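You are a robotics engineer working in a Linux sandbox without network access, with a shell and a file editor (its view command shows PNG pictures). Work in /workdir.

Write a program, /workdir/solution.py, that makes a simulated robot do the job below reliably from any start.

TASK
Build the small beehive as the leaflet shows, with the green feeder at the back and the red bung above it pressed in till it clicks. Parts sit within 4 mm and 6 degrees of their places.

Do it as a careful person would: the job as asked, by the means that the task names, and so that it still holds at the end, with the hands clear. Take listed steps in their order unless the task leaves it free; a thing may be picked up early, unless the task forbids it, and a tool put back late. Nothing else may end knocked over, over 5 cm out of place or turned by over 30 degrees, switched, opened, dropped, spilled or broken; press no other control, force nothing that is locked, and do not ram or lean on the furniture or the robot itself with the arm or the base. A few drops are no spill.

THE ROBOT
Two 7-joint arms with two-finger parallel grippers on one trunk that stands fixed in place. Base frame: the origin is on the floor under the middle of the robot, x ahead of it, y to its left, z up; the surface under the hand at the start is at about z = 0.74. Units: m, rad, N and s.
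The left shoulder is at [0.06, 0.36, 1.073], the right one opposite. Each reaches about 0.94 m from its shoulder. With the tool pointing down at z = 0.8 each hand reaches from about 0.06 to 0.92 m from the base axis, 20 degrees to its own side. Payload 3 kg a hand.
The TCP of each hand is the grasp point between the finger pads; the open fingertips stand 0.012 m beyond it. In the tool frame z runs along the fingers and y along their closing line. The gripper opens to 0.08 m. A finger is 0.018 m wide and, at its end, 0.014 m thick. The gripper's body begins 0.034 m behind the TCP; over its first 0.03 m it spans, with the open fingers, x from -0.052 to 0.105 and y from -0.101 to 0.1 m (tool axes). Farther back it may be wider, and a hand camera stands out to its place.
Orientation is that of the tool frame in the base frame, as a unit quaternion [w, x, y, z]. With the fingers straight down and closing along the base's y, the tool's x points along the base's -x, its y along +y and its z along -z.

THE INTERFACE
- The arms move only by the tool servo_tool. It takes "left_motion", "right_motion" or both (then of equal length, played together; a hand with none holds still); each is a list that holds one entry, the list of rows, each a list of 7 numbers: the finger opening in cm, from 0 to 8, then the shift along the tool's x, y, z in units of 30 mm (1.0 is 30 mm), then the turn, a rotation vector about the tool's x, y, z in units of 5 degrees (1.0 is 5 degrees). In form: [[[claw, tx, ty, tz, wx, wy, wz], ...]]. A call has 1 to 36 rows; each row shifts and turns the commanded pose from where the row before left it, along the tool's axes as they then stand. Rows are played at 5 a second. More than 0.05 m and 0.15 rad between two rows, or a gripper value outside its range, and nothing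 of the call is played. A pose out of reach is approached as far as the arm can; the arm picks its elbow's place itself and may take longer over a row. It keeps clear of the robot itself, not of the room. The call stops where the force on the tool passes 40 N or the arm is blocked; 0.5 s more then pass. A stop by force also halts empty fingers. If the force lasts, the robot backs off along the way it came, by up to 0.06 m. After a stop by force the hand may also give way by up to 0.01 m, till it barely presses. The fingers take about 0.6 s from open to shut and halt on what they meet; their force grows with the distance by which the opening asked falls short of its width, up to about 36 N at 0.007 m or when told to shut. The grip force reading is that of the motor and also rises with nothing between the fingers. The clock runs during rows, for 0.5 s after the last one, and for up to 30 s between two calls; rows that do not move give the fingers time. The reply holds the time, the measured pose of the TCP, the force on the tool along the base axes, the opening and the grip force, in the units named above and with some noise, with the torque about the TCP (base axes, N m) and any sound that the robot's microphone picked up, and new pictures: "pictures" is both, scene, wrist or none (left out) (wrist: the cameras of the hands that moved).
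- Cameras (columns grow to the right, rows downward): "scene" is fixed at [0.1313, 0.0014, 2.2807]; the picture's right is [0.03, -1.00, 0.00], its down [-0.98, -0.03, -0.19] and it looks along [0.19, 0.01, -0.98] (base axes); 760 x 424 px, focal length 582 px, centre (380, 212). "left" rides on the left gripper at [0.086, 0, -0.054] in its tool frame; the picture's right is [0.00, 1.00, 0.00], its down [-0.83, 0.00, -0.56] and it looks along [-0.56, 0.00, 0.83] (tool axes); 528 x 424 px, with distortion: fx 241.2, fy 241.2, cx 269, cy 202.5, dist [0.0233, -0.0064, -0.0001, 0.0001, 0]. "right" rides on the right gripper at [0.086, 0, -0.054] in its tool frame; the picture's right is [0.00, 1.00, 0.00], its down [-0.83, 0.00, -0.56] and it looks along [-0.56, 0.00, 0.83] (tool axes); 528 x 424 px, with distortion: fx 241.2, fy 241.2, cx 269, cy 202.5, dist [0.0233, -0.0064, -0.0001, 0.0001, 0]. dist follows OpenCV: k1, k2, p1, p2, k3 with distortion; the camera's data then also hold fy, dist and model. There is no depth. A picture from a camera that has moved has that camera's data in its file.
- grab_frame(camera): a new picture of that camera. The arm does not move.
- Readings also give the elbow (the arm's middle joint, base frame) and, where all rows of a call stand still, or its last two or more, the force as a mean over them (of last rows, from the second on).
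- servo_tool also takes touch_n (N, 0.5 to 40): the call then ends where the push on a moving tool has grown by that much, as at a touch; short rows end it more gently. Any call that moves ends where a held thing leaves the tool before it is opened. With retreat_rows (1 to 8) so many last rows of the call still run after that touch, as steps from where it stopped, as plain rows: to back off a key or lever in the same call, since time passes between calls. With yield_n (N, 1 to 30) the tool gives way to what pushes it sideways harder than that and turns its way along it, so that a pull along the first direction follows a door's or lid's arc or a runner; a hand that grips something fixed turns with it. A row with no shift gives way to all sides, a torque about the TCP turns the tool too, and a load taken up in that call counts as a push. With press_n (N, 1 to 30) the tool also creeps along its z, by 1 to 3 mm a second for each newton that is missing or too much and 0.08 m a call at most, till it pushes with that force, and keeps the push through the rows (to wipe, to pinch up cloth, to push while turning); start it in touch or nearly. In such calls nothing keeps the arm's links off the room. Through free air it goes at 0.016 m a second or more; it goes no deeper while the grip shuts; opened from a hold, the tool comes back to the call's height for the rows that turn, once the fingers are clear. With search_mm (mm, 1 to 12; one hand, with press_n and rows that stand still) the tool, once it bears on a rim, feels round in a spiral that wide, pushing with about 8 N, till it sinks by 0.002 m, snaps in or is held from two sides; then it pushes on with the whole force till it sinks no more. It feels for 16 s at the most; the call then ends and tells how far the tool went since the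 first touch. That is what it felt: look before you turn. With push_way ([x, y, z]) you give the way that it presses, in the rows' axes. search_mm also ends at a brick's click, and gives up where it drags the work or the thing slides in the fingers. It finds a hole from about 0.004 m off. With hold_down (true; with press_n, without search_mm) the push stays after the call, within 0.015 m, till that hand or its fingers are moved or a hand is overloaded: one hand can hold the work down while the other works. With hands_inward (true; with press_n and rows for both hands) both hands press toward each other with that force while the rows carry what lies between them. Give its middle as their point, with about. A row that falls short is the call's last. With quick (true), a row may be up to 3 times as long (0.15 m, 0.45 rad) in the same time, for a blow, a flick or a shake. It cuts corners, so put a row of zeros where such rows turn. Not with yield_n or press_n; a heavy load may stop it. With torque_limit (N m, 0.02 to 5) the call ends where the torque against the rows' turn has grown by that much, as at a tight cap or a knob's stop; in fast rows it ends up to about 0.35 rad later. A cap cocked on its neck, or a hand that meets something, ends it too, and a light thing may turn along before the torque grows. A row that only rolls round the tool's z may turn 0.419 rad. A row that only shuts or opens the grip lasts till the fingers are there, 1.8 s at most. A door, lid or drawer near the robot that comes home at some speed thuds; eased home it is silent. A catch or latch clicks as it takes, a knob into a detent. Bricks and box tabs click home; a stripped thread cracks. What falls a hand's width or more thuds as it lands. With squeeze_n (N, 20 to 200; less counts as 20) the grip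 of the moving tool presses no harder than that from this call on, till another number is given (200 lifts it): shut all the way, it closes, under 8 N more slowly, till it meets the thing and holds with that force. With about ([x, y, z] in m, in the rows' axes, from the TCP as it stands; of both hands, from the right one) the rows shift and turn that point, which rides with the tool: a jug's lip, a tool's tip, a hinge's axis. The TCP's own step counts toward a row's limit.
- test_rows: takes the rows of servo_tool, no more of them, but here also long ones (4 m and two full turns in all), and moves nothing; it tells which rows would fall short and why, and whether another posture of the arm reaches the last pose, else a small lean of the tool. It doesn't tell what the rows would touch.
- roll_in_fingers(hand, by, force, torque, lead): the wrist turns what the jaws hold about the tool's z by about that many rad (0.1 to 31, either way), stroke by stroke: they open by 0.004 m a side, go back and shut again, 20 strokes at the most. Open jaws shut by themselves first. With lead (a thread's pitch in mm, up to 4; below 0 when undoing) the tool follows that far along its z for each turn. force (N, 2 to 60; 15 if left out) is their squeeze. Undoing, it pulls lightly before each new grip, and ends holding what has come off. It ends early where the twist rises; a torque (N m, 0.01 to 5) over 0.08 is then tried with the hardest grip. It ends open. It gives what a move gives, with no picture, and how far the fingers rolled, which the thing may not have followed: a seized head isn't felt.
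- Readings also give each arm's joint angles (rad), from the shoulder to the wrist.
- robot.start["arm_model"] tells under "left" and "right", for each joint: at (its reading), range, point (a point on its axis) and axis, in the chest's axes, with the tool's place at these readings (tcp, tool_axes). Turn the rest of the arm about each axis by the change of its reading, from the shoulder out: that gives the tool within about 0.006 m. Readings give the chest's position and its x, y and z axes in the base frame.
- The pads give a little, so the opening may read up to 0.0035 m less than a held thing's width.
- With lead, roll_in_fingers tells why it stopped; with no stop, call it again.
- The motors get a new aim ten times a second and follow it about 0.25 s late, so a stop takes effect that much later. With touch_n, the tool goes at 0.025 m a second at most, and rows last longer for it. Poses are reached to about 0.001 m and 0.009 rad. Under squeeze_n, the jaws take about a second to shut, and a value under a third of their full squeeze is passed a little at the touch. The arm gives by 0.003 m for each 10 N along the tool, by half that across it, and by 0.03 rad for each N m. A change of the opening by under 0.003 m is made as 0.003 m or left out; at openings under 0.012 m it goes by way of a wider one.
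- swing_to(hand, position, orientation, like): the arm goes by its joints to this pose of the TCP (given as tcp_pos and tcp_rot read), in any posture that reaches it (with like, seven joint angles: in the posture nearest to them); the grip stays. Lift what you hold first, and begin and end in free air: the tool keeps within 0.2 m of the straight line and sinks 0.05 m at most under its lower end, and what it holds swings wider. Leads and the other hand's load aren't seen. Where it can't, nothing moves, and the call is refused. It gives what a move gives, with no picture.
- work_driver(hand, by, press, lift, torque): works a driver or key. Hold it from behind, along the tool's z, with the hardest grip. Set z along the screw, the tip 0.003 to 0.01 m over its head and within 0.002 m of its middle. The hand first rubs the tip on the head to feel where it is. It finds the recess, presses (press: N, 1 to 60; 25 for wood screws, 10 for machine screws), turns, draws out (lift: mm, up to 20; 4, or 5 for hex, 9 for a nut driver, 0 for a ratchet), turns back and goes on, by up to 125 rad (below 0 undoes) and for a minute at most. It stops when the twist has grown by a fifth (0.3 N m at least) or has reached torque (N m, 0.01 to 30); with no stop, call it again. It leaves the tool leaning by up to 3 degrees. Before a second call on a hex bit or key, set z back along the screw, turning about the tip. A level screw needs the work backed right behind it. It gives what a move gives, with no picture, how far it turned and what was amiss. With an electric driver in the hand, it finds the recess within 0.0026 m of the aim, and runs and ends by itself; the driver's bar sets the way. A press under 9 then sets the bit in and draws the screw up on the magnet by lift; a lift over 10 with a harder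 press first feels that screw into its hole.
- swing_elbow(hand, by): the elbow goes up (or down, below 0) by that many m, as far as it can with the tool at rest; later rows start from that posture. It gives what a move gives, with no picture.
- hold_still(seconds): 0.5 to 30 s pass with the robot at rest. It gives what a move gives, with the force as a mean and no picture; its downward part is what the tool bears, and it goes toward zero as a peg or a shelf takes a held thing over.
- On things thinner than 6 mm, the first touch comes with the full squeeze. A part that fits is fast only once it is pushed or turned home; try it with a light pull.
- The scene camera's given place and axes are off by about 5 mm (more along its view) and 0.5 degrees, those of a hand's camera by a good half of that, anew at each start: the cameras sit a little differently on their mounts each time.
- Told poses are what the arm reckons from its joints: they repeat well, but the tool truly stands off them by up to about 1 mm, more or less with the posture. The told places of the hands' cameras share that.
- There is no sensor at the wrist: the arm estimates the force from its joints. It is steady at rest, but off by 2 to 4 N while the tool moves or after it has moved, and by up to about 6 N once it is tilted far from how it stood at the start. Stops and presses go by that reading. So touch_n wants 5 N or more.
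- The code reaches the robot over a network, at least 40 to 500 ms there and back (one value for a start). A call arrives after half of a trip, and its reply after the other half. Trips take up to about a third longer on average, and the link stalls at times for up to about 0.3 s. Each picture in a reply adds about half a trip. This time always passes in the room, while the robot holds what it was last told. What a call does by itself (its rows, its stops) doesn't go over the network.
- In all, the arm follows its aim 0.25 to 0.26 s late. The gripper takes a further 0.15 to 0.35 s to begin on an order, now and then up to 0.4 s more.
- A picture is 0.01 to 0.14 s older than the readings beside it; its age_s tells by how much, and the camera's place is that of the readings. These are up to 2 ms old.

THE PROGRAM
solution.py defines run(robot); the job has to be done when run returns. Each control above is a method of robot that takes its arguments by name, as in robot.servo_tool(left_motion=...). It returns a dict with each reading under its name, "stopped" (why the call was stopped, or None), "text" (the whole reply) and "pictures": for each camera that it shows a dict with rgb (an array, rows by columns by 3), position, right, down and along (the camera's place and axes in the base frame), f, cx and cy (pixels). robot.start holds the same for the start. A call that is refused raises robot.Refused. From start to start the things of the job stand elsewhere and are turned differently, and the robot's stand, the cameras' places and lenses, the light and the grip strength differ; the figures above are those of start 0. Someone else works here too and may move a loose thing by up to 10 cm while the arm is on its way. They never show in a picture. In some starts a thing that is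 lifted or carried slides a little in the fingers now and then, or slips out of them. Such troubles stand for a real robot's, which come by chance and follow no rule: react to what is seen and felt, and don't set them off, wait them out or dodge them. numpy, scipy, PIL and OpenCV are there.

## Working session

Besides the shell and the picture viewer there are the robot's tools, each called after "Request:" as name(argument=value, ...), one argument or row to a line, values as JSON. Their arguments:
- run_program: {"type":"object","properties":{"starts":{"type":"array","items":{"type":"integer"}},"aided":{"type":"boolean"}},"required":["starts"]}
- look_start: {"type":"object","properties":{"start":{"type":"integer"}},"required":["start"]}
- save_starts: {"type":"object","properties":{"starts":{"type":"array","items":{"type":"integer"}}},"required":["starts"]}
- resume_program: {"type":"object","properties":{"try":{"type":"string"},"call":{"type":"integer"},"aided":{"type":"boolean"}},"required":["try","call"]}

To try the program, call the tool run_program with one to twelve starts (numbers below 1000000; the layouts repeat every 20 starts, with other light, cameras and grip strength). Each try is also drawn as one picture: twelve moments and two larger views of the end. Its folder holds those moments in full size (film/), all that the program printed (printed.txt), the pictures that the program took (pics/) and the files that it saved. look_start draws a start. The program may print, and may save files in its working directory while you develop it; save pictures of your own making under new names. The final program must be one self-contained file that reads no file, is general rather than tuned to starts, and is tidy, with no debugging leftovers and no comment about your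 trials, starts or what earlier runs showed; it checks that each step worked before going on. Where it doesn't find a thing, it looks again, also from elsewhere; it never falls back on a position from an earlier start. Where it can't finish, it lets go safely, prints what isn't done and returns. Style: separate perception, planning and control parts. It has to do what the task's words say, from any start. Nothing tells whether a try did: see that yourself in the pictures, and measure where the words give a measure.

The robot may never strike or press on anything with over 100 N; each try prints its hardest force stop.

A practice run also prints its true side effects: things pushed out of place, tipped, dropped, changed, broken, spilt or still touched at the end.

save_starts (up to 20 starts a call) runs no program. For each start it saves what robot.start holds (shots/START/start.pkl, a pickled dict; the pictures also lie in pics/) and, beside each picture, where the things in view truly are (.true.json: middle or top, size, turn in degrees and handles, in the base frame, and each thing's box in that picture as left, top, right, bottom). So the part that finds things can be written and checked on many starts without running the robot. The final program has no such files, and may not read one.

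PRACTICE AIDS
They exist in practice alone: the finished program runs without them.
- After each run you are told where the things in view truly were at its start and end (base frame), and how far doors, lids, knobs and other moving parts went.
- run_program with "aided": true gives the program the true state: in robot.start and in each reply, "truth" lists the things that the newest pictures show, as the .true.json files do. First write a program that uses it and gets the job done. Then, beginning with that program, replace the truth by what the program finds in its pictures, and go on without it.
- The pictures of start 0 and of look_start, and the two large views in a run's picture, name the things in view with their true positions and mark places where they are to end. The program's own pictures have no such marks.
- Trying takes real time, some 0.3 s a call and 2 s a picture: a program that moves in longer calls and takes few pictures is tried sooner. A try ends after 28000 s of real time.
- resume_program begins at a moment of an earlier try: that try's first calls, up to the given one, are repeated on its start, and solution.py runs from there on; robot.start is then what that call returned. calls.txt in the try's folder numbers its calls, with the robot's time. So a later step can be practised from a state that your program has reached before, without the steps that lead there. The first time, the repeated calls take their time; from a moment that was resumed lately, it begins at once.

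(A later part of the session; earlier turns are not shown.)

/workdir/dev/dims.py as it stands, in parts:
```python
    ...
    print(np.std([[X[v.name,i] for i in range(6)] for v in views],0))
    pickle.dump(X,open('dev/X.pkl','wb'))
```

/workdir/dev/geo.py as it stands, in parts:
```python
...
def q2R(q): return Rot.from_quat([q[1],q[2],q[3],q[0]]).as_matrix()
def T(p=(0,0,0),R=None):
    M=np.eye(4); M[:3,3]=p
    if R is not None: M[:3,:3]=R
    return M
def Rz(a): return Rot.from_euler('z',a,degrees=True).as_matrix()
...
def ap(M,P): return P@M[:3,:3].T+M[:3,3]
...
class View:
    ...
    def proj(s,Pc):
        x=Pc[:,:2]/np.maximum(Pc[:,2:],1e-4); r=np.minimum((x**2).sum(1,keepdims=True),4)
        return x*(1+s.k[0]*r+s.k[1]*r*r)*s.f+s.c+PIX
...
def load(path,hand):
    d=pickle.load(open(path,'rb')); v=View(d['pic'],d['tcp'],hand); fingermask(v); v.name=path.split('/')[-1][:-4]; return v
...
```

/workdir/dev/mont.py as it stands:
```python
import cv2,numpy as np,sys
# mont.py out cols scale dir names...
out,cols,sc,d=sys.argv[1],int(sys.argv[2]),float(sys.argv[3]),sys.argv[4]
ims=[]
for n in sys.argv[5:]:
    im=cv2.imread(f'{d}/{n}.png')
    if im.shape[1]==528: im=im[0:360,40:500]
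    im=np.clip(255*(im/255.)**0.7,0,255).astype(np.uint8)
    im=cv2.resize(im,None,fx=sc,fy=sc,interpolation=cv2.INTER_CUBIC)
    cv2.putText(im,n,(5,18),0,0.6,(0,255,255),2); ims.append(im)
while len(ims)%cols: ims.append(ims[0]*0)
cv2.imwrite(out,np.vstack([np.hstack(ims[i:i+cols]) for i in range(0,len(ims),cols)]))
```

View /workdir/v/a.png

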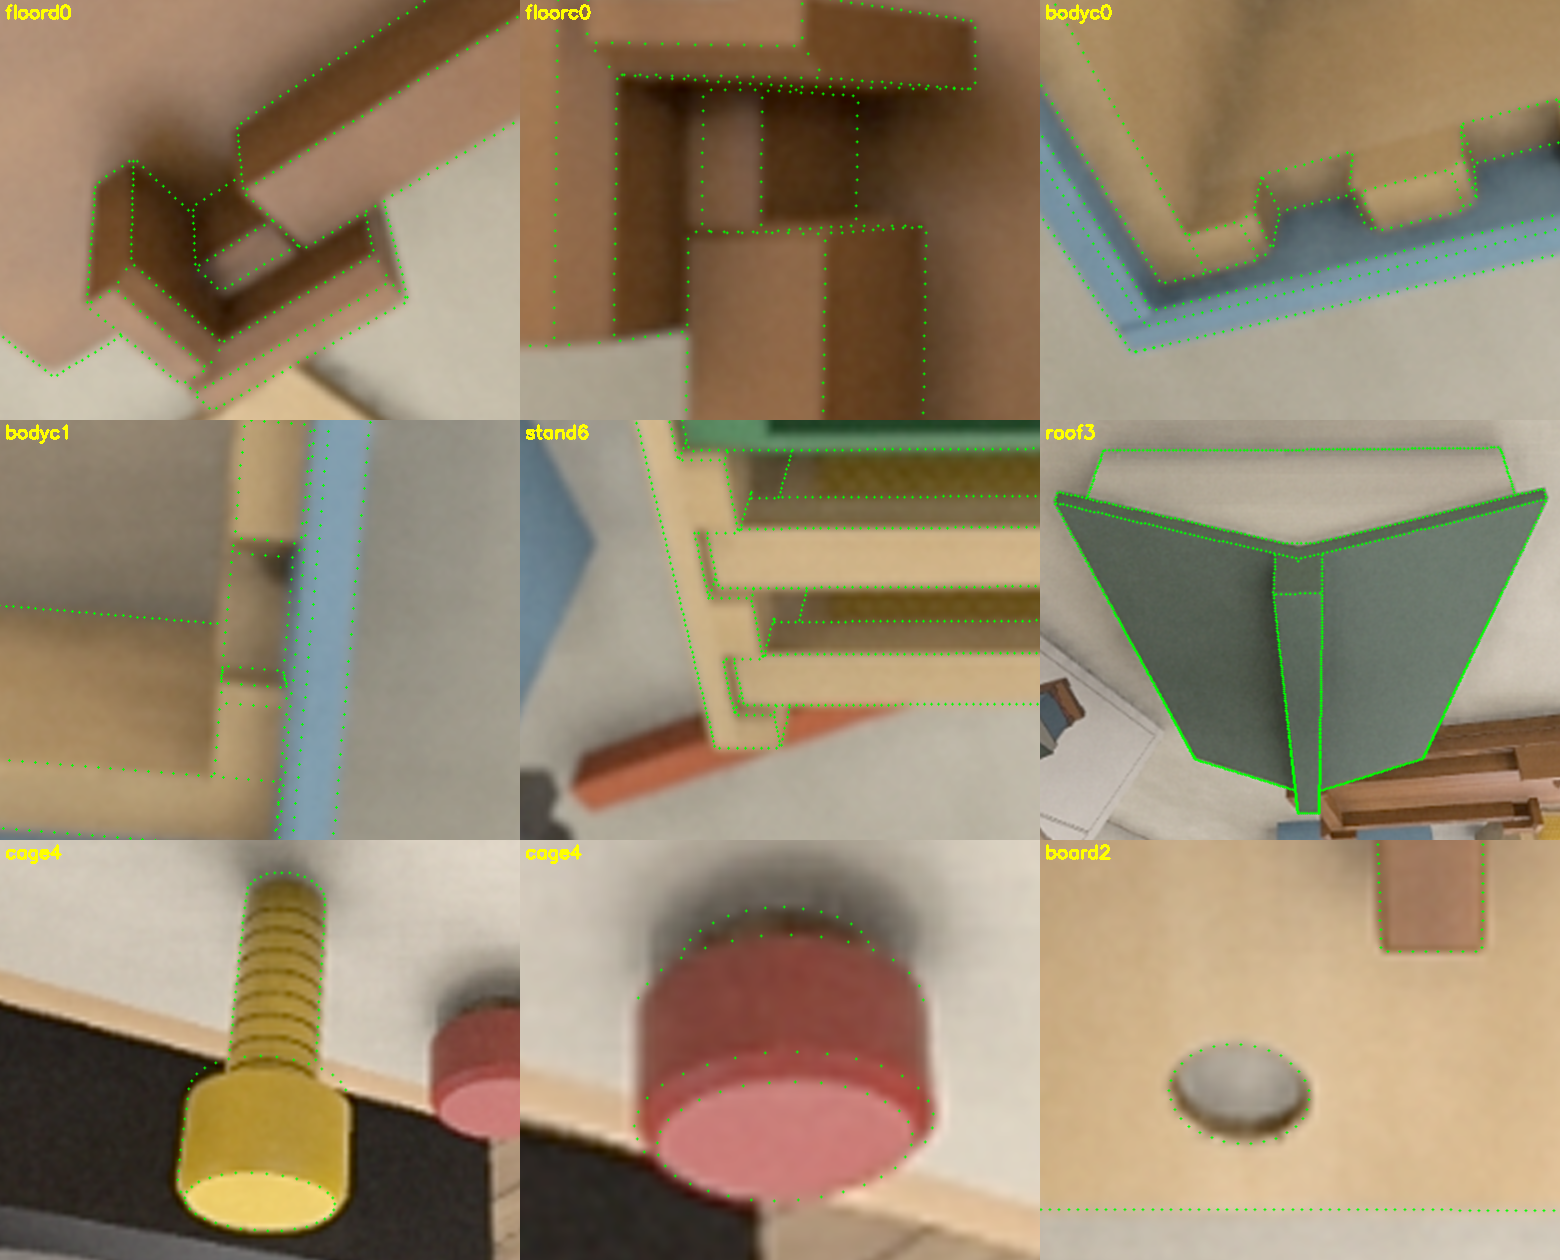

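```bash
cd /workdir; cat > dev/ctl0.py <<'E'
import sys; sys.path.insert(0,'/workdir/dev')
from geo import *
DOWN=np.diag([-1.,1,-1])
def Ry(a): return Rot.from_euler('y',a,degrees=True).as_matrix()
CAM=np.array([0.086,0,-0.054]); ALONG=np.array([-0.5614,0,0.8276])
def tool(p,yaw,pitch=0): return T(p,Rz(yaw)@Ry(-pitch)@DOWN)
def look(tgt,dist,yaw=0,pitch=0):
    R=Rz(yaw)@Ry(-pitch)@DOWN
    return T(np.array(tgt)-R@ALONG*dist-R@CAM,R)
def up(M,z): return T([0,0,z])@M
class Arm:
    def __init__(s,robot,h):
        s.r=robot;s.h=h;s.last=robot.start;s.claw=8
    def __getitem__(s,k): return s.last[s.h+'_'+k]
    @property
    def pose(s): return T(s['tcp_pos'],q2R(s['tcp_rot']))
    def rows(s,A,B,step=0.04,astep=0.13):
        rv=Rot.from_matrix(A[:3,:3].T@B[:3,:3]).as_rotvec(); d=B[:3,3]-A[:3,3]
        n=max(1,int(np.ceil(max(np.linalg.norm(d)/step,np.linalg.norm(rv)/astep))));out=[];Rc=A[:3,:3]
        for i in range(n):
            out.append([float(x) for x in(s.claw,*(Rc.T@d/n/0.03),*(np.degrees(rv/n)/5))]); Rc=Rc@Rot.from_rotvec(rv/n).as_matrix()
        return out
    def play(s,rows,**kw):
        while rows:
            s.last=s.r.servo_tool(**{s.h+'_motion':[rows[:36]]},pictures='none',**kw); rows=rows[36:]
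            if s.last['stopped']: print('  STOP',s.last['stopped']); break
    def move(s,*W,step=0.04,**kw):
        rows=[];A=s.pose
        for B in W: rows+=s.rows(A,B,step);A=B
        s.play(rows,**kw); return s.err(A)
    def err(s,A):
        M=s.pose; return np.r_[(M[:3,3]-A[:3,3])*1000,np.degrees(Rot.from_matrix(M[:3,:3]@A[:3,:3].T).as_rotvec())].round(2)
    def grip(s,w,**kw): s.claw=w; s.play([[w,0,0,0,0,0,0]]*3,**kw)
    def say(s,t,e=''):
        extra=[l for l in s.last['text'].split('\n') if not l.startswith(('left_','right_','chest','time','left joints','right joints'))]
        print(t,e,'p',s['tcp_pos'],'F',s['contact_force'],'M',s['ft_torque'],'w',s['gripper_width'],s['gripper_force'],extra)
    def snap(s,name):
        r=s.r.grab_frame(camera=s.h); pic=r['pictures'][s.h]; s.last=r
        pickle.dump({'pic':pic,'truth':r.get('truth'),'tcp':(s.pose[:3,3],s.pose[:3,:3]),'all':{k:v for k,v in r.items() if k not in('pictures','truth')}},open(name+'.pkl','wb'))
        cv2.imwrite(name+'.png',pic['rgb'][...,::-1]); return r
def truth(r,n):
    return [(t['centre'],t['yaw'],t['tilt']) for t in r['truth'] if t['name']==n]
E
cat > solution.py <<'E'
import sys; sys.path.insert(0,'/workdir/dev')
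from ctl0 import *
def P(x,y,a): return T([x/1000,y/1000,0.74],Rz(a))
def at(M,x,y,z): return ap(M,np.array([x,y,z])/1000)
def run(robot):
    L,R=Arm(robot,'left'),Arm(robot,'right')
    F=P(529.9,45.3,-90.8); B=P(649.4,293.6,-92.8); S=P(398.2,287.7,-12.6); E=P(533,448.4,-167.3)
    r=robot.test_rows(left_motion=[L.rows(L.pose,tool([0.95,0.3,0.85],0),1,1)+[[8,0,0,0,0,0,10]]]); print(r)
    r=robot.test_rows(left_motion=[L.rows(L.pose,tool([0.6,0.3,0.85],0),1,1)]); print(r)
    R.move(look([0.55,0.05,0.86],0.33,90,30)); 
    # look at the left hand
    L.move(tool([0.55,0.05,0.88],0)); R.snap('hand0'); L.move(tool([0.55,0.05,0.88],-90)); R.snap('hand1'); L.grip(1.5); R.snap('hand2'); L.snap('fing15'); L.grip(3)
    R.move(look([0.53,0.05,0.82],0.4,90,20))
    g=tool(at(E,-20,0,14.5),12.7)
    L.move(up(L.pose,0.08),up(g,0.2),up(g,0.12)); L.say('over',L.move(up(g,0.11))); L.snap('ent_pre')
    L.say('down',L.move(g,step=0.02,touch_n=10)); L.say('fix',L.move(g)); L.grip(0); L.say('grip')
    L.say('lift',L.move(up(g,0.18))); r=L.snap('ent_held'); print(truth(r,'entrance block'))
    t=tool(at(F,-20,-76.2,28+14.5),-90.8)
    L.say('mv',L.move(up(t,0.15),up(t,0.035))); L.say('fix',L.move(up(t,0.032)));L.say('fix',L.move(up(t,0.032))); r=L.snap('ent_hover');print(truth(r,'entrance block'))
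    L.say('ins',L.move(up(t,-0.002),step=0.005,touch_n=6)); L.grip(2.2); L.say('rel'); L.move(up(t,0.15)); r=L.snap('ent_done'); print(truth(r,'entrance block'),truth(r,'hive floor'),at(F,0,-76.2,36))
    L.grip(4)
    g=tool(at(B,0,-94,113-18),-92.8)
    L.move(up(L.pose,0.05),up(g,0.1)); L.snap('body_pre'); L.say('down',L.move(g,step=0.02)); L.grip(0); L.say('grip'); L.snap('body_grip')
    L.say('lift',L.move(up(g,0.03),step=0.01)); L.last=robot.hold_still(seconds=1); L.say('held'); r=L.snap('body_held'); print(truth(r,'hive body')); R.snap('body_side')
    L.say('down',L.move(g,step=0.01)); L.grip(4); L.move(up(g,0.1))
    r=L.snap('body_back'); print(truth(r,'hive body'))
    g=tool(at(B,-64.5,0,113-18),-2.8)
    L.move(up(g,0.1)); L.say('down',L.move(g,step=0.02)); L.grip(0); L.say('grip'); L.snap('body_grip2')
    L.say('lift',L.move(up(g,0.09),step=0.01)); L.last=robot.hold_still(seconds=1); L.say('held'); r=L.snap('body_held2'); print(truth(r,'hive body'))
    t=tool(at(F,-64.5,17.8,44+113-18),-0.8)
    L.say('mv',L.move(up(g,0.13),up(t,0.085),up(t,0.025))); r=L.snap('body_hover');print(truth(r,'hive body')); R.snap('body_side2')
E
```

```text
(no output)
```

Request:
run_program(
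  starts=[3],
  aided=true,
)

```text
start 3: the program crashed; ended at 7 s after 5 calls; force stops 0; side effects: none; picture: runs/005_start3/film.png
truly, at the start (base frame, m): hive floor middle [0.53, 0.045, 0.767], turned -91.0 degrees; entrance block middle [0.533, 0.448, 0.748], turned -167.0 degrees; hive body middle [0.649, 0.293, 0.796], turned -93.0 degrees; comb frame middle [0.413, 0.354, 0.793], turned -13.0 degrees; comb frame middle [0.405, 0.321, 0.793], turned -13.0 degrees; comb frame middle [0.391, 0.254, 0.793], turned -13.0 degrees; comb frame middle [0.383, 0.221, 0.793], turned -13.0 degrees; frame feeder middle [0.398, 0.287, 0.793], turned -13.0 degrees; crown board middle [0.368, -0.178, 0.751], turned 6.0 degrees; queen cage middle [0.319, -0.351, 0.767], turned 80.0 degrees; hive roof middle [0.598, -0.191, 0.782], turned 166.0 degrees; feed bung middle [0.304, -0.403, 0.75], turned 14.0 degrees; frame stand middle [0.398, 0.287, 0.789], turned -13.0 degrees; leaflet middle [0.856, -0.287, 0.873], turned -87.0 degrees; cage block middle [0.42, -0.325, 0.755], turned -90.0 degrees
truly, at the end (base frame, m): hive floor middle [0.53, 0.045, 0.767], turned -91.0 degrees; entrance block middle [0.533, 0.448, 0.748], turned -167.0 degrees; hive body middle [0.649, 0.293, 0.796], turned -93.0 degrees; comb frame middle [0.413, 0.354, 0.793], turned -13.0 degrees; comb frame middle [0.405, 0.321, 0.793], turned -13.0 degrees; comb frame middle [0.391, 0.254, 0.793], turned -13.0 degrees; comb frame middle [0.383, 0.221, 0.793], turned -13.0 degrees; frame feeder middle [0.398, 0.287, 0.793], turned -13.0 degrees; crown board middle [0.368, -0.178, 0.751], turned 6.0 degrees; queen cage middle [0.319, -0.351, 0.767], turned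 80.0 degrees; hive roof middle [0.598, -0.191, 0.782], turned 166.0 degrees; feed bung middle [0.304, -0.403, 0.75], turned 14.0 degrees; frame stand middle [0.398, 0.287, 0.789], turned -13.0 degrees; cage block middle [0.42, -0.325, 0.755], turned -90.0 degrees; leaflet middle [0.856, -0.287, 0.873], turned -87.0 degrees
, 'size': [0.129, 0.015, 0.086], 'yaw': -13.0, 'tilt': 0, 'foot_top_z': [0.75, 0.836]}, {'name': 'comb frame', 'centre': [0.383, 0.221, 0.793], 'size': [0.129, 0.015, 0.086], 'yaw': -13.0, 'tilt': 0, 'foot_top_z': [0.75, 0.836]}, {'name': 'frame feeder', 'centre': [0.398, 0.287, 0.793], 'size': [0.129, 0.015, 0.086], 'yaw': -13.0, 'tilt': 0, 'foot_top_z': [0.75, 0.836]}, {'name': 'crown board', 'centre': [0.368, -0.178, 0.751], 'size': [0.129, 0.188, 0.023], 'yaw': 6.0, 'tilt': 0, 'foot_top_z': [0.74, 0.763]}, {'name': 'queen cage', 'centre': [0.319, -0.351, 0.767], 'size': [0.024, 0.024, 0.055], 'yaw': 80.0, 'tilt': 0, 'foot_top_z': [0.74, 0.795]}, {'name': 'hive roof', 'centre': [0.598, -0.191, 0.782], 'size': [0.174, 0.232, 0.083], 'yaw': 166.0, 'tilt': 0, 'foot_top_z': [0.74, 0.823]}, {'name': 'feed bung', 'centre': [0.304, -0.403, 0.75], 'size': [0.028, 0.028, 0.02], 'yaw': 14.0, 'tilt': 0, 'foot_top_z': [0.74, 0.76]}, {'name': 'frame stand', 'centre': [0.398, 0.287, 0.789], 'size': [0.143, 0.174, 0.098], 'yaw': -13.0, 'tilt': 0, 'foot_top_z': [0.74, 0.838]}, {'name': 'leaflet', 'centre': [0.856, -0.287, 0.873], 'size': [0.42, 0.193, 0.265], 'yaw': -87.0, 'tilt': 0, 'foot_top_z': [0.74, 1.005]}, {'name': 'cage block', 'centre': [0.42, -0.325, 0.755], 'size': [0.05, 0.05, 0.03], 'yaw': -90.0, 'tilt': 0, 'foot_top_z': [0.74, 0.77]}], 'pictures': {}}
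Traceback (most recent call last):
  File "solution.py", line 12, in run
    L.move(tool([0.55,0.05,0.88],0)); R.snap('hand0'); L.move(tool([0.55,0.05,0.88],-90)); R.snap('hand1'); L.grip(1.5); R.snap('hand2'); L.snap('fing15'); L.grip(3)
                                      ~~~~~~^^^^^^^^^
  File "/workdir/dev/ctl0.py", line 39, in snap
    pickle.dump({'pic':pic,'truth':r.get('truth'),'tcp':(s.pose[:3,3],s.pose[:3,:3]),'all':{k:v for k,v in r.items() if k not in('pictures','truth')}},open(name+'.pkl','wb'))
                                                         ^^^^^^
  File "/workdir/dev/ctl0.py", line 16, in pose
    def pose(s): return T(s['tcp_pos'],q2R(s['tcp_rot']))
                          ~^^^^^^^^^^^
  File "/workdir/dev/ctl0.py", line 14, in __getitem__
    def __getitem__(s,k): return s.last[s.h+'_'+k]
                                 ~~~~~~^^^^^^^^^^^
KeyError: 'right_tcp_pos'
```

```bash
cd /workdir; cut -c1-900 runs/005_start3/printed.txt | head -2; sed -i "s/pic=r\['pictures'\]\[s.h\]; s.last=r/pic=r['pictures'][s.h]/; s/for k,v in r.items() if k not in('pictures','truth')/for k,v in s.last.items() if k not in('pictures','truth')/" dev/ctl0.py; sed -i '/test_rows/d' solution.py; echo "    print(r['text'],list(r))" >> solution.py
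```

```text
{'stopped': None, 'text': 'left hand would fall short: row 1, 2 (row 1: the arm is stretched; short by 0.09 m and 0.0 rad; no clear posture reaches the last pose from here)', 'left hand would fall short': 'row 1, 2 (row 1: the arm is stretched; short by 0.09 m and 0.0 rad; no clear posture reaches the last pose from here)', 'truth': [{'name': 'hive floor', 'centre': [0.53, 0.045, 0.767], 'size': [0.16, 0.255, 0.055], 'yaw': -91.0, 'tilt': 0, 'foot_top_z': [0.74, 0.795]}, {'name': 'entrance block', 'centre': [0.533, 0.448, 0.748], 'size': [0.129, 0.014, 0.016], 'yaw': -167.0, 'tilt': 0, 'foot_top_z': [0.74, 0.755]}, {'name': 'hive body', 'centre': [0.649, 0.293, 0.796], 'size': [0.143, 0.202, 0.113], 'yaw': -93.0, 'tilt': 0, 'foot_top_z': [0.74, 0.853]}, {'name': 'comb frame', 'centre': [0.413, 0.354, 0.793], 'size': [0.129, 0.015, 0.086], 'yaw': -13.0, 'tilt': 0, 'foot_top_z': [0.75, 0.8
{'stopped': None, 'text': 'every row is in reach', 'every row is in reach': '', 'truth': [{'name': 'hive floor', 'centre': [0.53, 0.045, 0.767], 'size': [0.16, 0.255, 0.055], 'yaw': -91.0, 'tilt': 0, 'foot_top_z': [0.74, 0.795]}, {'name': 'entrance block', 'centre': [0.533, 0.448, 0.748], 'size': [0.129, 0.014, 0.016], 'yaw': -167.0, 'tilt': 0, 'foot_top_z': [0.74, 0.755]}, {'name': 'hive body', 'centre': [0.649, 0.293, 0.796], 'size': [0.143, 0.202, 0.113], 'yaw': -93.0, 'tilt': 0, 'foot_top_z': [0.74, 0.853]}, {'name': 'comb frame', 'centre': [0.413, 0.354, 0.793], 'size': [0.129, 0.015, 0.086], 'yaw': -13.0, 'tilt': 0, 'foot_top_z': [0.75, 0.836]}, {'name': 'comb frame', 'centre': [0.405, 0.321, 0.793], 'size': [0.129, 0.015, 0.086], 'yaw': -13.0, 'tilt': 0, 'foot_top_z': [0.75, 0.836]}, {'name': 'comb frame', 'centre': [0.391, 0.254, 0.793], 'size': [0.129, 0.015, 0.086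], 'yaw': -13.
```

Request:
run_program(
  starts=[3],
  aided=true,
)

```text
start 3: the program ran to its end; ended at 77 s after 50 calls; force stops 1, the hardest at 40 N; side effects: mh body is still touched; picture: runs/006_start3/film.png
truly, at the start (base frame, m): hive floor middle [0.53, 0.045, 0.767], turned -91.0 degrees; entrance block middle [0.533, 0.448, 0.748], turned -167.0 degrees; hive body middle [0.649, 0.293, 0.796], turned -93.0 degrees; comb frame middle [0.413, 0.354, 0.793], turned -13.0 degrees; comb frame middle [0.405, 0.321, 0.793], turned -13.0 degrees; comb frame middle [0.391, 0.254, 0.793], turned -13.0 degrees; comb frame middle [0.383, 0.221, 0.793], turned -13.0 degrees; frame feeder middle [0.398, 0.287, 0.793], turned -13.0 degrees; crown board middle [0.368, -0.178, 0.751], turned 6.0 degrees; queen cage middle [0.319, -0.351, 0.767], turned 80.0 degrees; hive roof middle [0.598, -0.191, 0.782], turned 166.0 degrees; feed bung middle [0.304, -0.403, 0.75], turned 14.0 degrees; frame stand middle [0.398, 0.287, 0.789], turned -13.0 degrees; leaflet middle [0.856, -0.287, 0.873], turned -87.0 degrees; cage block middle [0.42, -0.325, 0.755], turned -90.0 degrees
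truly, at the end (base frame, m): hive floor middle [0.458, 0.085, 0.767], turned -89.0 degrees; entrance block middle [0.533, 0.448, 0.748], turned -167.0 degrees; hive body middle [0.547, 0.045, 0.867], turned -91.0 degrees; comb frame middle [0.413, 0.354, 0.793], turned -13.0 degrees; comb frame middle [0.405, 0.321, 0.793], turned -13.0 degrees; comb frame middle [0.391, 0.254, 0.793], turned -13.0 degrees; comb frame middle [0.383, 0.221, 0.793], turned -13.0 degrees; frame feeder middle [0.398, 0.287, 0.793], turned -13.0 degrees; crown board middle [0.368, -0.178, 0.751], turned 6.0 degrees; queen cage middle [0.319, -0.351, 0.767], turned 80.0 degrees; hive roof middle [0.598, -0.191, 0.782], turned 166.0 degrees; feed bung middle [0.304, -0.403, 0.75], turned 14.0 degrees; frame stand middle [0.398, 0.287, 0.789], turned -13.0 degrees; cage block middle [0.42, -0.325, 0.755], turned -90.0 degrees; leaflet middle [0.856, -0.287, 0.873], turned -87.0 degrees
['stops so far: 1, the hardest at 40 N']
fix [ 0.51  0.04  0.1  -0.08 -0.24  0.15] p [0.4545, 0.0664, 0.8146] F [-0.5, 0.8, 0.2] M [-0.15, -0.05, 0.17] w 0.0 32.3 ['stops so far: 1, the hardest at 40 N']
fix [ 0.31  0.14  0.4   0.16  0.16 -0.33] p [0.4543, 0.0665, 0.8149] F [-1.6, 1.1, 0.3] M [-0.16, -0.07, 0.22] w 0.0 32.0 ['stops so far: 1, the hardest at 40 N']
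[([0.533, 0.448, 0.748], -167.0, 0)]
ins [-0.09  0.14  0.3  -0.08 -0.24  0.31] p [0.4539, 0.0665, 0.7808] F [-0.8, 0.4, 0.0] M [-0.03, 0.0, 0.19] w 0.0 32.6 ['stops so far: 1, the hardest at 40 N']
rel  p [0.4539, 0.0665, 0.7806] F [-0.5, 0.4, -0.1] M [-0.02, 0.02, 0.18] w 0.022 0.0 ['stops so far: 1, the hardest at 40 N']
[([0.533, 0.448, 0.748], -167.0, 0)] [([0.458, 0.085, 0.767], -89.0, 0)] [0.45370743 0.04636392 0.776     ]
down [ 1.19  0.11  0.1   0.4  -0.09  0.05] p [0.5567, 0.2983, 0.8351] F [-0.1, -0.2, 0.2] M [0.04, 0.1, 0.34] w 0.04 0.1 ['stops so far: 1, the hardest at 40 N']
grip  p [0.5564, 0.2985, 0.8353] F [-0.8, 0.8, 0.2] M [-0.05, 0.04, 0.38] w 0.014 47.1 ['stops so far: 1, the hardest at 40 N']
lift [-0.51 -0.09 -0.2  -0.16  0.   -0.28] p [0.555, 0.2981, 0.8648] F [-0.9, 0.6, -4.1] M [-0.17, 0.45, 0.04] w 0.014 46.6 ['stops so far: 1, the hardest at 40 N']
held  p [0.5552, 0.2981, 0.8648] F [-1.1, 0.1, -4.2] M [-0.13, 0.44, 0.05] w 0.014 46.6 ['stops so far: 1, the hardest at 40 N']
[([0.649, 0.292, 0.826], -93.0, 1)]
down [ 0.39  0.01  0.2   0.08 -0.25 -0.04] p [0.5559, 0.2982, 0.8352] F [-1.5, 0.4, -1.9] M [-0.14, 0.19, 0.24] w 0.014 46.6 ['stops so far: 1, the hardest at 40 N']
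[([0.65, 0.294, 0.796], -93.0, 0)]
down [ 0.85 -0.02 -0.2   0.23 -0.12 -0.06] p [0.6534, 0.358, 0.8348] F [-1.2, 0.2, 1.0] M [-0.07, -0.07, 0.15] w 0.04 0.0 ['stops so far: 1, the hardest at 40 N']
grip  p [0.6533, 0.3579, 0.8348] F [-1.1, -0.4, 0.9] M [-0.19, -0.11, 0.28] w 0.014 46.8 ['stops so far: 1, the hardest at 40 N']
lift [-1.05  0.28 -0.8   0.34 -0.24 -0.18] p [0.6515, 0.3583, 0.9242] F [-1.3, 1.3, -6.2] M [0.06, -0.09, 0.11] w 0.014 46.4 ['stops so far: 1, the hardest at 40 N']
held  p [0.6517, 0.3582, 0.9245] F [-0.8, 0.9, -5.8] M [0.09, -0.08, 0.12] w 0.014 47.3 ['stops so far: 1, the hardest at 40 N']
[([0.648, 0.295, 0.885], -93.0, 1)]
mv [ 0.   -1.15  1.7  -0.23 -0.11 -0.35] p [0.5486, 0.1084, 0.9057] F [0.0, -0.3, -3.6] M [0.17, 0.04, 0.19] w 0.014 46.9 ['stops so far: 1, the hardest at 40 N']
[([0.547, 0.045, 0.867], -91.0, 0)]
taken ['stopped', 'text', 'taken', 'truth', 'pictures']
```

```bash
cd /workdir; head -9 runs/006_start3/printed.txt | cut -c1-400; cat runs/006_start3/calls.txt | head -16; python3 dev/mont.py v/a.png 3 1.15 runs/006_start3 hand0 hand1 hand2 fing15 ent_pre body_held body_held2 body_hover body_side2
```

```text
over [-0.21 -0.5  -0.2  -0.03  0.23  0.16] p [0.5523, 0.4523, 0.8643] F [-0.5, -0.9, 1.2] M [0.07, 0.02, 0.36] w 0.0305 0.1 []
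  STOP stopped in row 4 (left hand): the force on the tool changed by as much as was asked; the commanded pose now lies on the row's line, as far along as the tool got
down [ 7.90e-01 -2.00e-01  6.39e+01 -2.20e-01 -1.40e-01  4.00e-02] p [0.5533, 0.4526, 0.8184] F [-0.5, 0.3, 2.6] M [-0.19, -0.1, 0.11] w 0.0305 0.1 ["stopped in row 4 (left hand): the force on the tool changed by as much as was asked; the commanded pose now lies on the row's line, as far along as the tool got"]
  STOP stopped in row 2 (left hand): the force on the tool passed its limit at 40 N (the readings are from after the stop); the commanded pose is now the measured one
fix [ 1.59  0.1  60.9  -3.1  -1.15 -0.64] p [0.5541, 0.4529, 0.8154] F [-0.2, -0.1, 0.2] M [-0.01, -0.04, 0.03] w 0.0305 0.0 ['stops so far: 1, the hardest at 40 N', 'stopped in row 2 (left hand): the force on the tool passed its limit at 40 N (the readings are from after the stop); the commanded pose is now the measured one']
grip  p [0.5549, 0.4523, 0.816] F [-0.7, 0.1, 0.2] M [-0.31, -0.07, 0.02] w 0.0 32.3 ['stops so far: 1, the hardest at 40 N']
lift [-0.71 -0.2  -1.   -0.09 -0.24 -0.07] p [0.5518, 0.4526, 0.9335] F [0.4, 0.5, -0.7] M [-0.12, 0.09, 0.02] w 0.0 31.9 ['stops so far: 1, the hardest at 40 N']
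[([0.533, 0.448, 0.748], -167.0, 0)]
mv [ 0.91  0.14 -0.6   0.24  0.24  0.15] p [0.4549, 0.0665, 0.8169] F [-0.5, 0.1, -0.6] M [-0.02, 0.0, 0.19] w 0.0 32.3 ['stops so far: 1, the hardest at 40 N']
1 3.2 s servo_tool
2 6.1 s servo_tool
3 6.4 s grab_frame
4 10.6 s servo_tool
5 10.9 s grab_frame
6 12.9 s servo_tool
7 13.2 s grab_frame
8 13.6 s grab_frame
9 15.4 s servo_tool
10 17.3 s servo_tool
11 21.9 s servo_tool
12 22.9 s servo_tool
13 23.2 s grab_frame
14 26.4 s servo_tool
15 27.4 s servo_tool
16 29.1 s servo_tool
```

View /workdir/v/a.png

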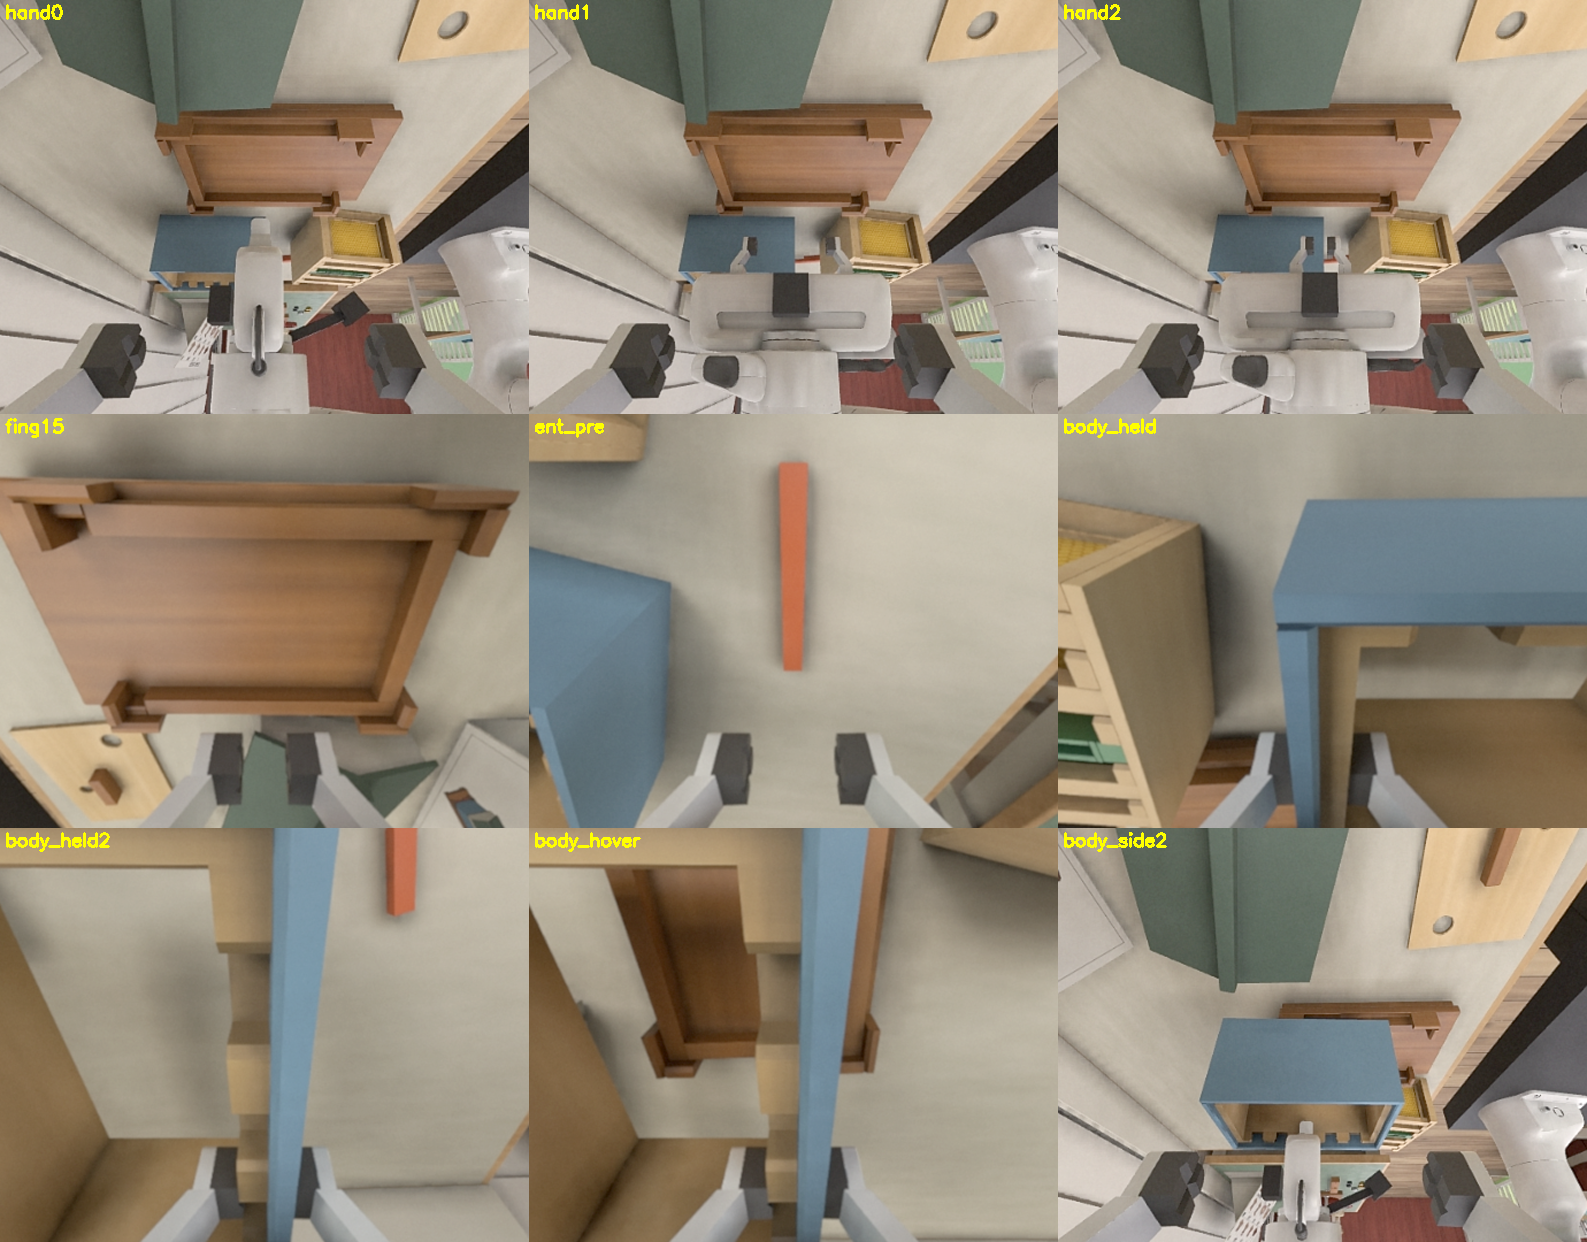

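```bash
cd /workdir; cat > /tmp/h.py <<'E'
import sys; sys.path.insert(0,'dev')
from ctl0 import *
X=pickle.load(open('dev/X.pkl','rb'))
def rect(name,yaw,plane,val,lo,hi,sc):
    v=load(f'runs/006_start3/{name}.pkl','right'); C=np.linalg.inv(v.M@dT(np.array([X['right',i] for i in range(6)])/1000))@tool([0.55,0.05,0.88],yaw)
    a=np.arange(lo[0],hi[0],1/sc); b=np.arange(lo[1],hi[1],1/sc); A,B=np.meshgrid(a,b)
    P=np.stack([A,A*0+val,B] if plane=='y' else [A*0+val,A,B],-1).reshape(-1,3)/1000
    uv=v.proj(ap(C,P)).reshape(*A.shape,2).astype(np.float32); im=cv2.remap(v.rgb[...,::-1].copy(),uv[...,0],uv[...,1],cv2.INTER_CUBIC)
    st=20 if sc<6 else 10
    for x in range(-200,200,st):
        if lo[0]<x<hi[0]: u=int((x-lo[0])*sc); im[::4,u]=(0,255,255); cv2.putText(im,str(x),(u+1,12),0,.4,(0,0,255),1)
        if lo[1]<x<hi[1]: u=int((x-lo[1])*sc); im[u,::4]=(0,255,255); cv2.putText(im,str(x),(1,u-2),0,.4,(0,0,255),1)
    return im
a=rect('hand0',0,'y',-15,(-90,-170),(130,30),3.5); b=rect('hand1',-90,'x',-15,(-110,-170),(110,30),3.5)
c=rect('hand1',-90,'x',-5,(-77,-50),(77,20),10)
cv2.imwrite('v/a.png',np.vstack([np.hstack([a,b]),c]))
E
python3 /tmp/h.py
```

```text
(no output)
```

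View /workdir/v/a.png

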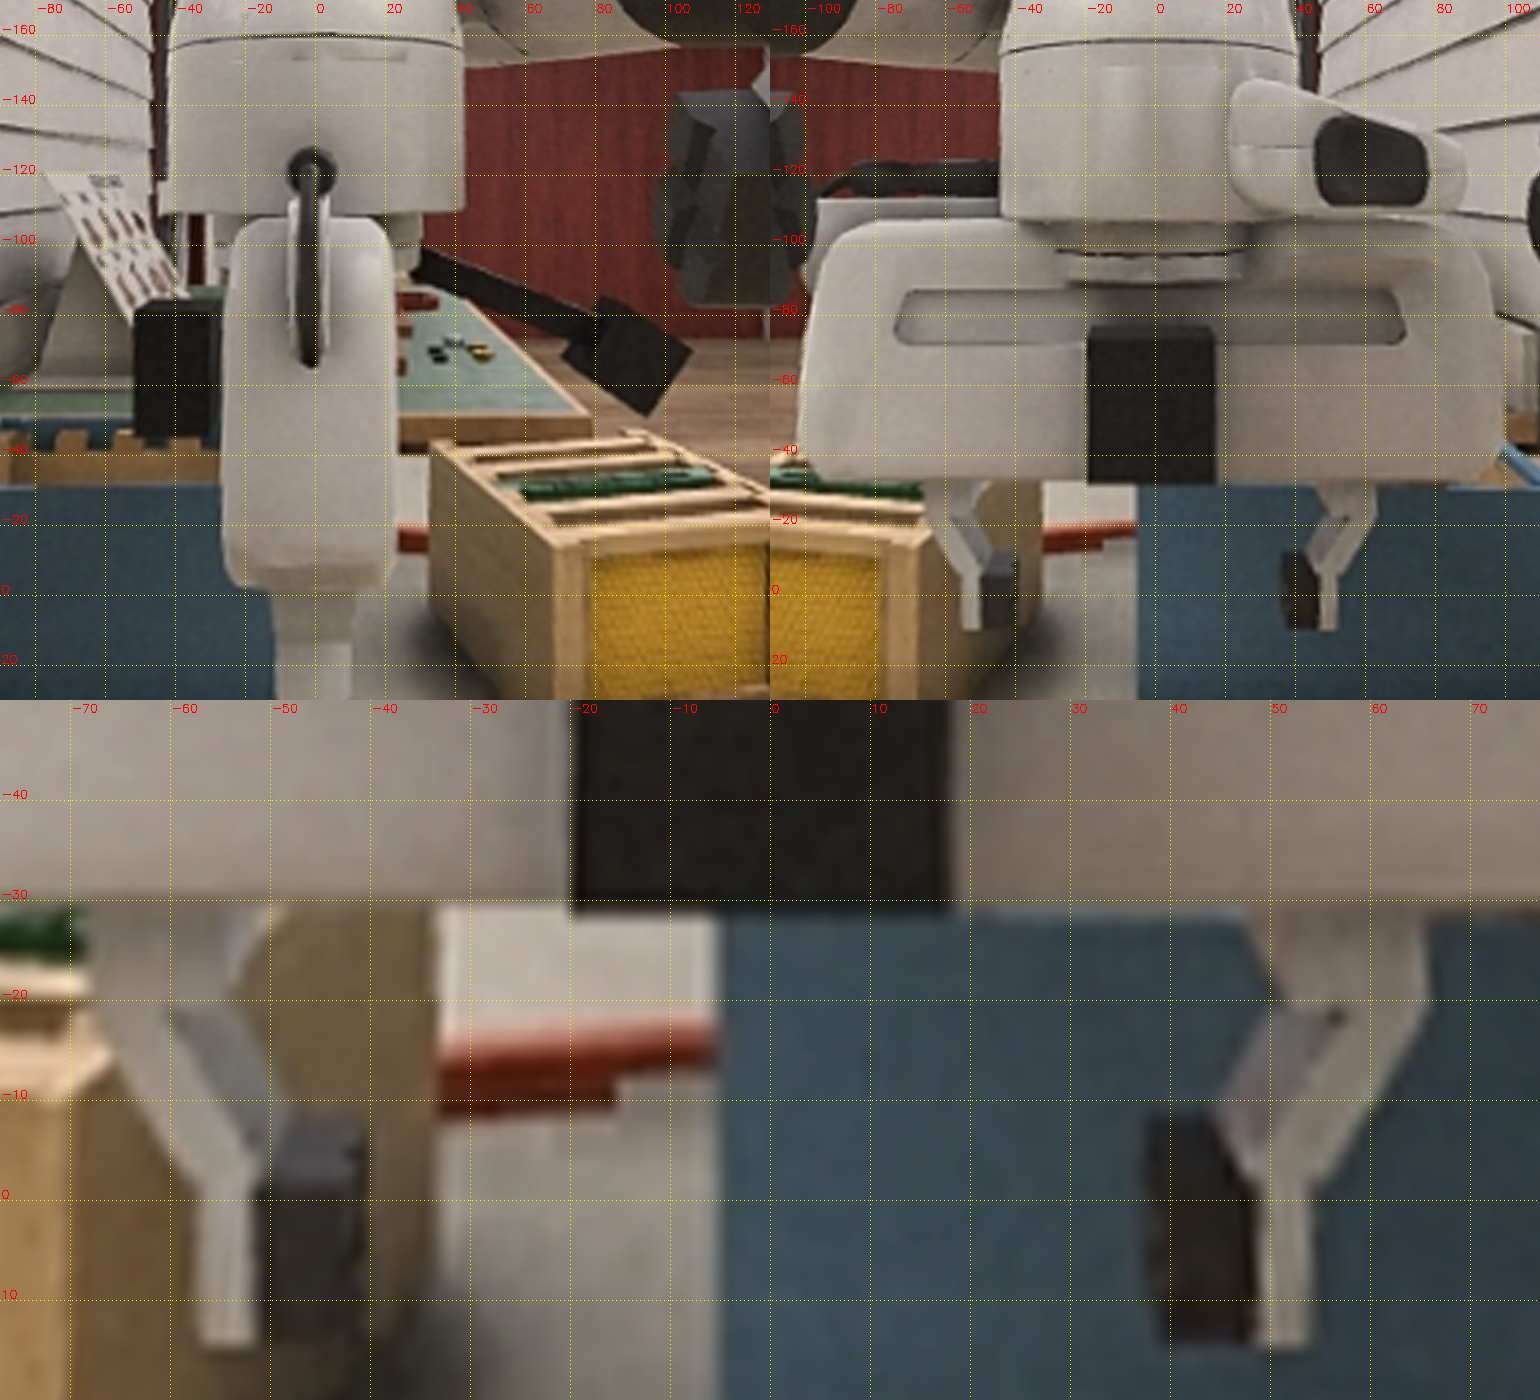

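```bash
cd /workdir; cat > solution.py <<'E'
import sys; sys.path.insert(0,'/workdir/dev')
from ctl0 import *
def P(x,y,a): return T([x/1000,y/1000,0.74],Rz(a))
def at(M,x,y,z): return ap(M,np.array([x,y,z])/1000)
def run(robot):
    L,R=Arm(robot,'left'),Arm(robot,'right')
    F=P(529.9,45.3,-90.8); B=P(649.4,293.6,-92.8); S=P(398.2,287.7,-12.6); E=P(533,448.4,-167.3)
    R.move(look([0.53,0.05,0.85],0.42,90,15))
    g=tool(at(B,-64.5,0,113-18),-2.8); L.grip(4)
    L.move(up(g,0.1)); L.say('down',L.move(g,step=0.02)); L.grip(0); L.move(up(g,0.12)); 
    g2=T([0.1,-0.0,0])@g; L.move(up(g2,0.1),up(g2,0.001)); L.grip(4); L.move(up(g2,0.12)); L.grip(3)
    g=tool(at(E,-20,0,14.5),12.7)
    L.move(up(g,0.2),up(g,0.11)); L.snap('ent_pre')
    L.say('down',L.move(g,step=0.02)); L.grip(0); L.say('grip')
    L.say('lift',L.move(up(g,0.18))); r=L.snap('ent_held'); print(truth(r,'entrance block'),truth(r,'hive floor'))
    L.move(up(tool(at(F,-20,-76.2,28+14.5),-90.8),0.15)); r=L.snap('ent_high');print(truth(r,'entrance block'),truth(r,'hive floor'))
    t=tool(at(F,-20,-76.2,28+14.5),-90.8)
    L.say('mv',L.move(up(t,0.035))); r=L.snap('ent_hover');print(truth(r,'entrance block'),truth(r,'hive floor')); R.snap('ent_side')
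E
```

```text
(no output)
```

Request:
run_program(
  starts=[3],
  aided=true,
)

```text
start 3: the program ran to its end; ended at 35 s after 21 calls; force stops 0; side effects: mh gate is still touched; picture: runs/007_start3/film.png
truly, at the start (base frame, m): hive floor middle [0.53, 0.045, 0.767], turned -91.0 degrees; entrance block middle [0.533, 0.448, 0.748], turned -167.0 degrees; hive body middle [0.649, 0.293, 0.796], turned -93.0 degrees; comb frame middle [0.413, 0.354, 0.793], turned -13.0 degrees; comb frame middle [0.405, 0.321, 0.793], turned -13.0 degrees; comb frame middle [0.391, 0.254, 0.793], turned -13.0 degrees; comb frame middle [0.383, 0.221, 0.793], turned -13.0 degrees; frame feeder middle [0.398, 0.287, 0.793], turned -13.0 degrees; crown board middle [0.368, -0.178, 0.751], turned 6.0 degrees; queen cage middle [0.319, -0.351, 0.767], turned 80.0 degrees; hive roof middle [0.598, -0.191, 0.782], turned 166.0 degrees; feed bung middle [0.304, -0.403, 0.75], turned 14.0 degrees; frame stand middle [0.398, 0.287, 0.789], turned -13.0 degrees; leaflet middle [0.856, -0.287, 0.873], turned -87.0 degrees; cage block middle [0.42, -0.325, 0.755], turned -90.0 degrees
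truly, at the end (base frame, m): hive floor middle [0.53, 0.045, 0.767], turned -91.0 degrees; entrance block middle [0.455, 0.088, 0.812], turned 89.0 degrees; hive body middle [0.75, 0.293, 0.796], turned -93.0 degrees; comb frame middle [0.405, 0.321, 0.793], turned -13.0 degrees; comb frame middle [0.391, 0.254, 0.793], turned -13.0 degrees; comb frame middle [0.383, 0.221, 0.793], turned -13.0 degrees; frame feeder middle [0.398, 0.287, 0.793], turned -13.0 degrees; crown board middle [0.368, -0.178, 0.751], turned 6.0 degrees; queen cage middle [0.319, -0.351, 0.767], turned 80.0 degrees; hive roof middle [0.598, -0.191, 0.782], turned 166.0 degrees; feed bung middle [0.304, -0.403, 0.75], turned 14.0 degrees; frame stand middle [0.398, 0.287, 0.789], turned -13.0 degrees; cage block middle [0.42, -0.325, 0.755], turned -90.0 degrees; leaflet middle [0.856, -0.287, 0.873], turned -87.0 degrees
down [-0.25 -0.12  0.1  -0.   -0.11 -0.06] p [0.6523, 0.3579, 0.8351] F [-1.2, 0.1, -0.7] M [-0.03, -0.07, 0.18] w 0.04 0.0 []
down [-0.11  0.5  -0.2  -0.03  0.23  0.27] p [0.5524, 0.4533, 0.7543] F [-1.8, 0.2, 1.1] M [-0.07, -0.19, 0.24] w 0.03 0.0 []
grip  p [0.5521, 0.4533, 0.7543] F [-2.0, 0.4, 0.9] M [-0.1, -0.22, 0.23] w 0.0132 47.2 []
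lift [ 0.29 -1.2  -0.3   0.01 -0.11 -0.18] p [0.5528, 0.4516, 0.9342] F [-1.4, 0.1, -1.5] M [-0.07, -0.14, -0.03] w 0.0132 47.2 []
[([0.533, 0.447, 0.927], -167.0, 0)] [([0.53, 0.045, 0.767], -91.0, 0)]
[([0.455, 0.086, 0.925], 89.0, 0)] [([0.53, 0.045, 0.767], -91.0, 0)]
mv [ 0.81  0.54  0.4  -0.   -0.16 -0.01] p [0.4548, 0.0669, 0.8179] F [-0.3, -0.1, 0.3] M [-0.11, 0.07, 0.06] w 0.0132 46.6 []
[([0.455, 0.088, 0.811], 89.0, 0)] [([0.53, 0.045, 0.767], -91.0, 0)]
```

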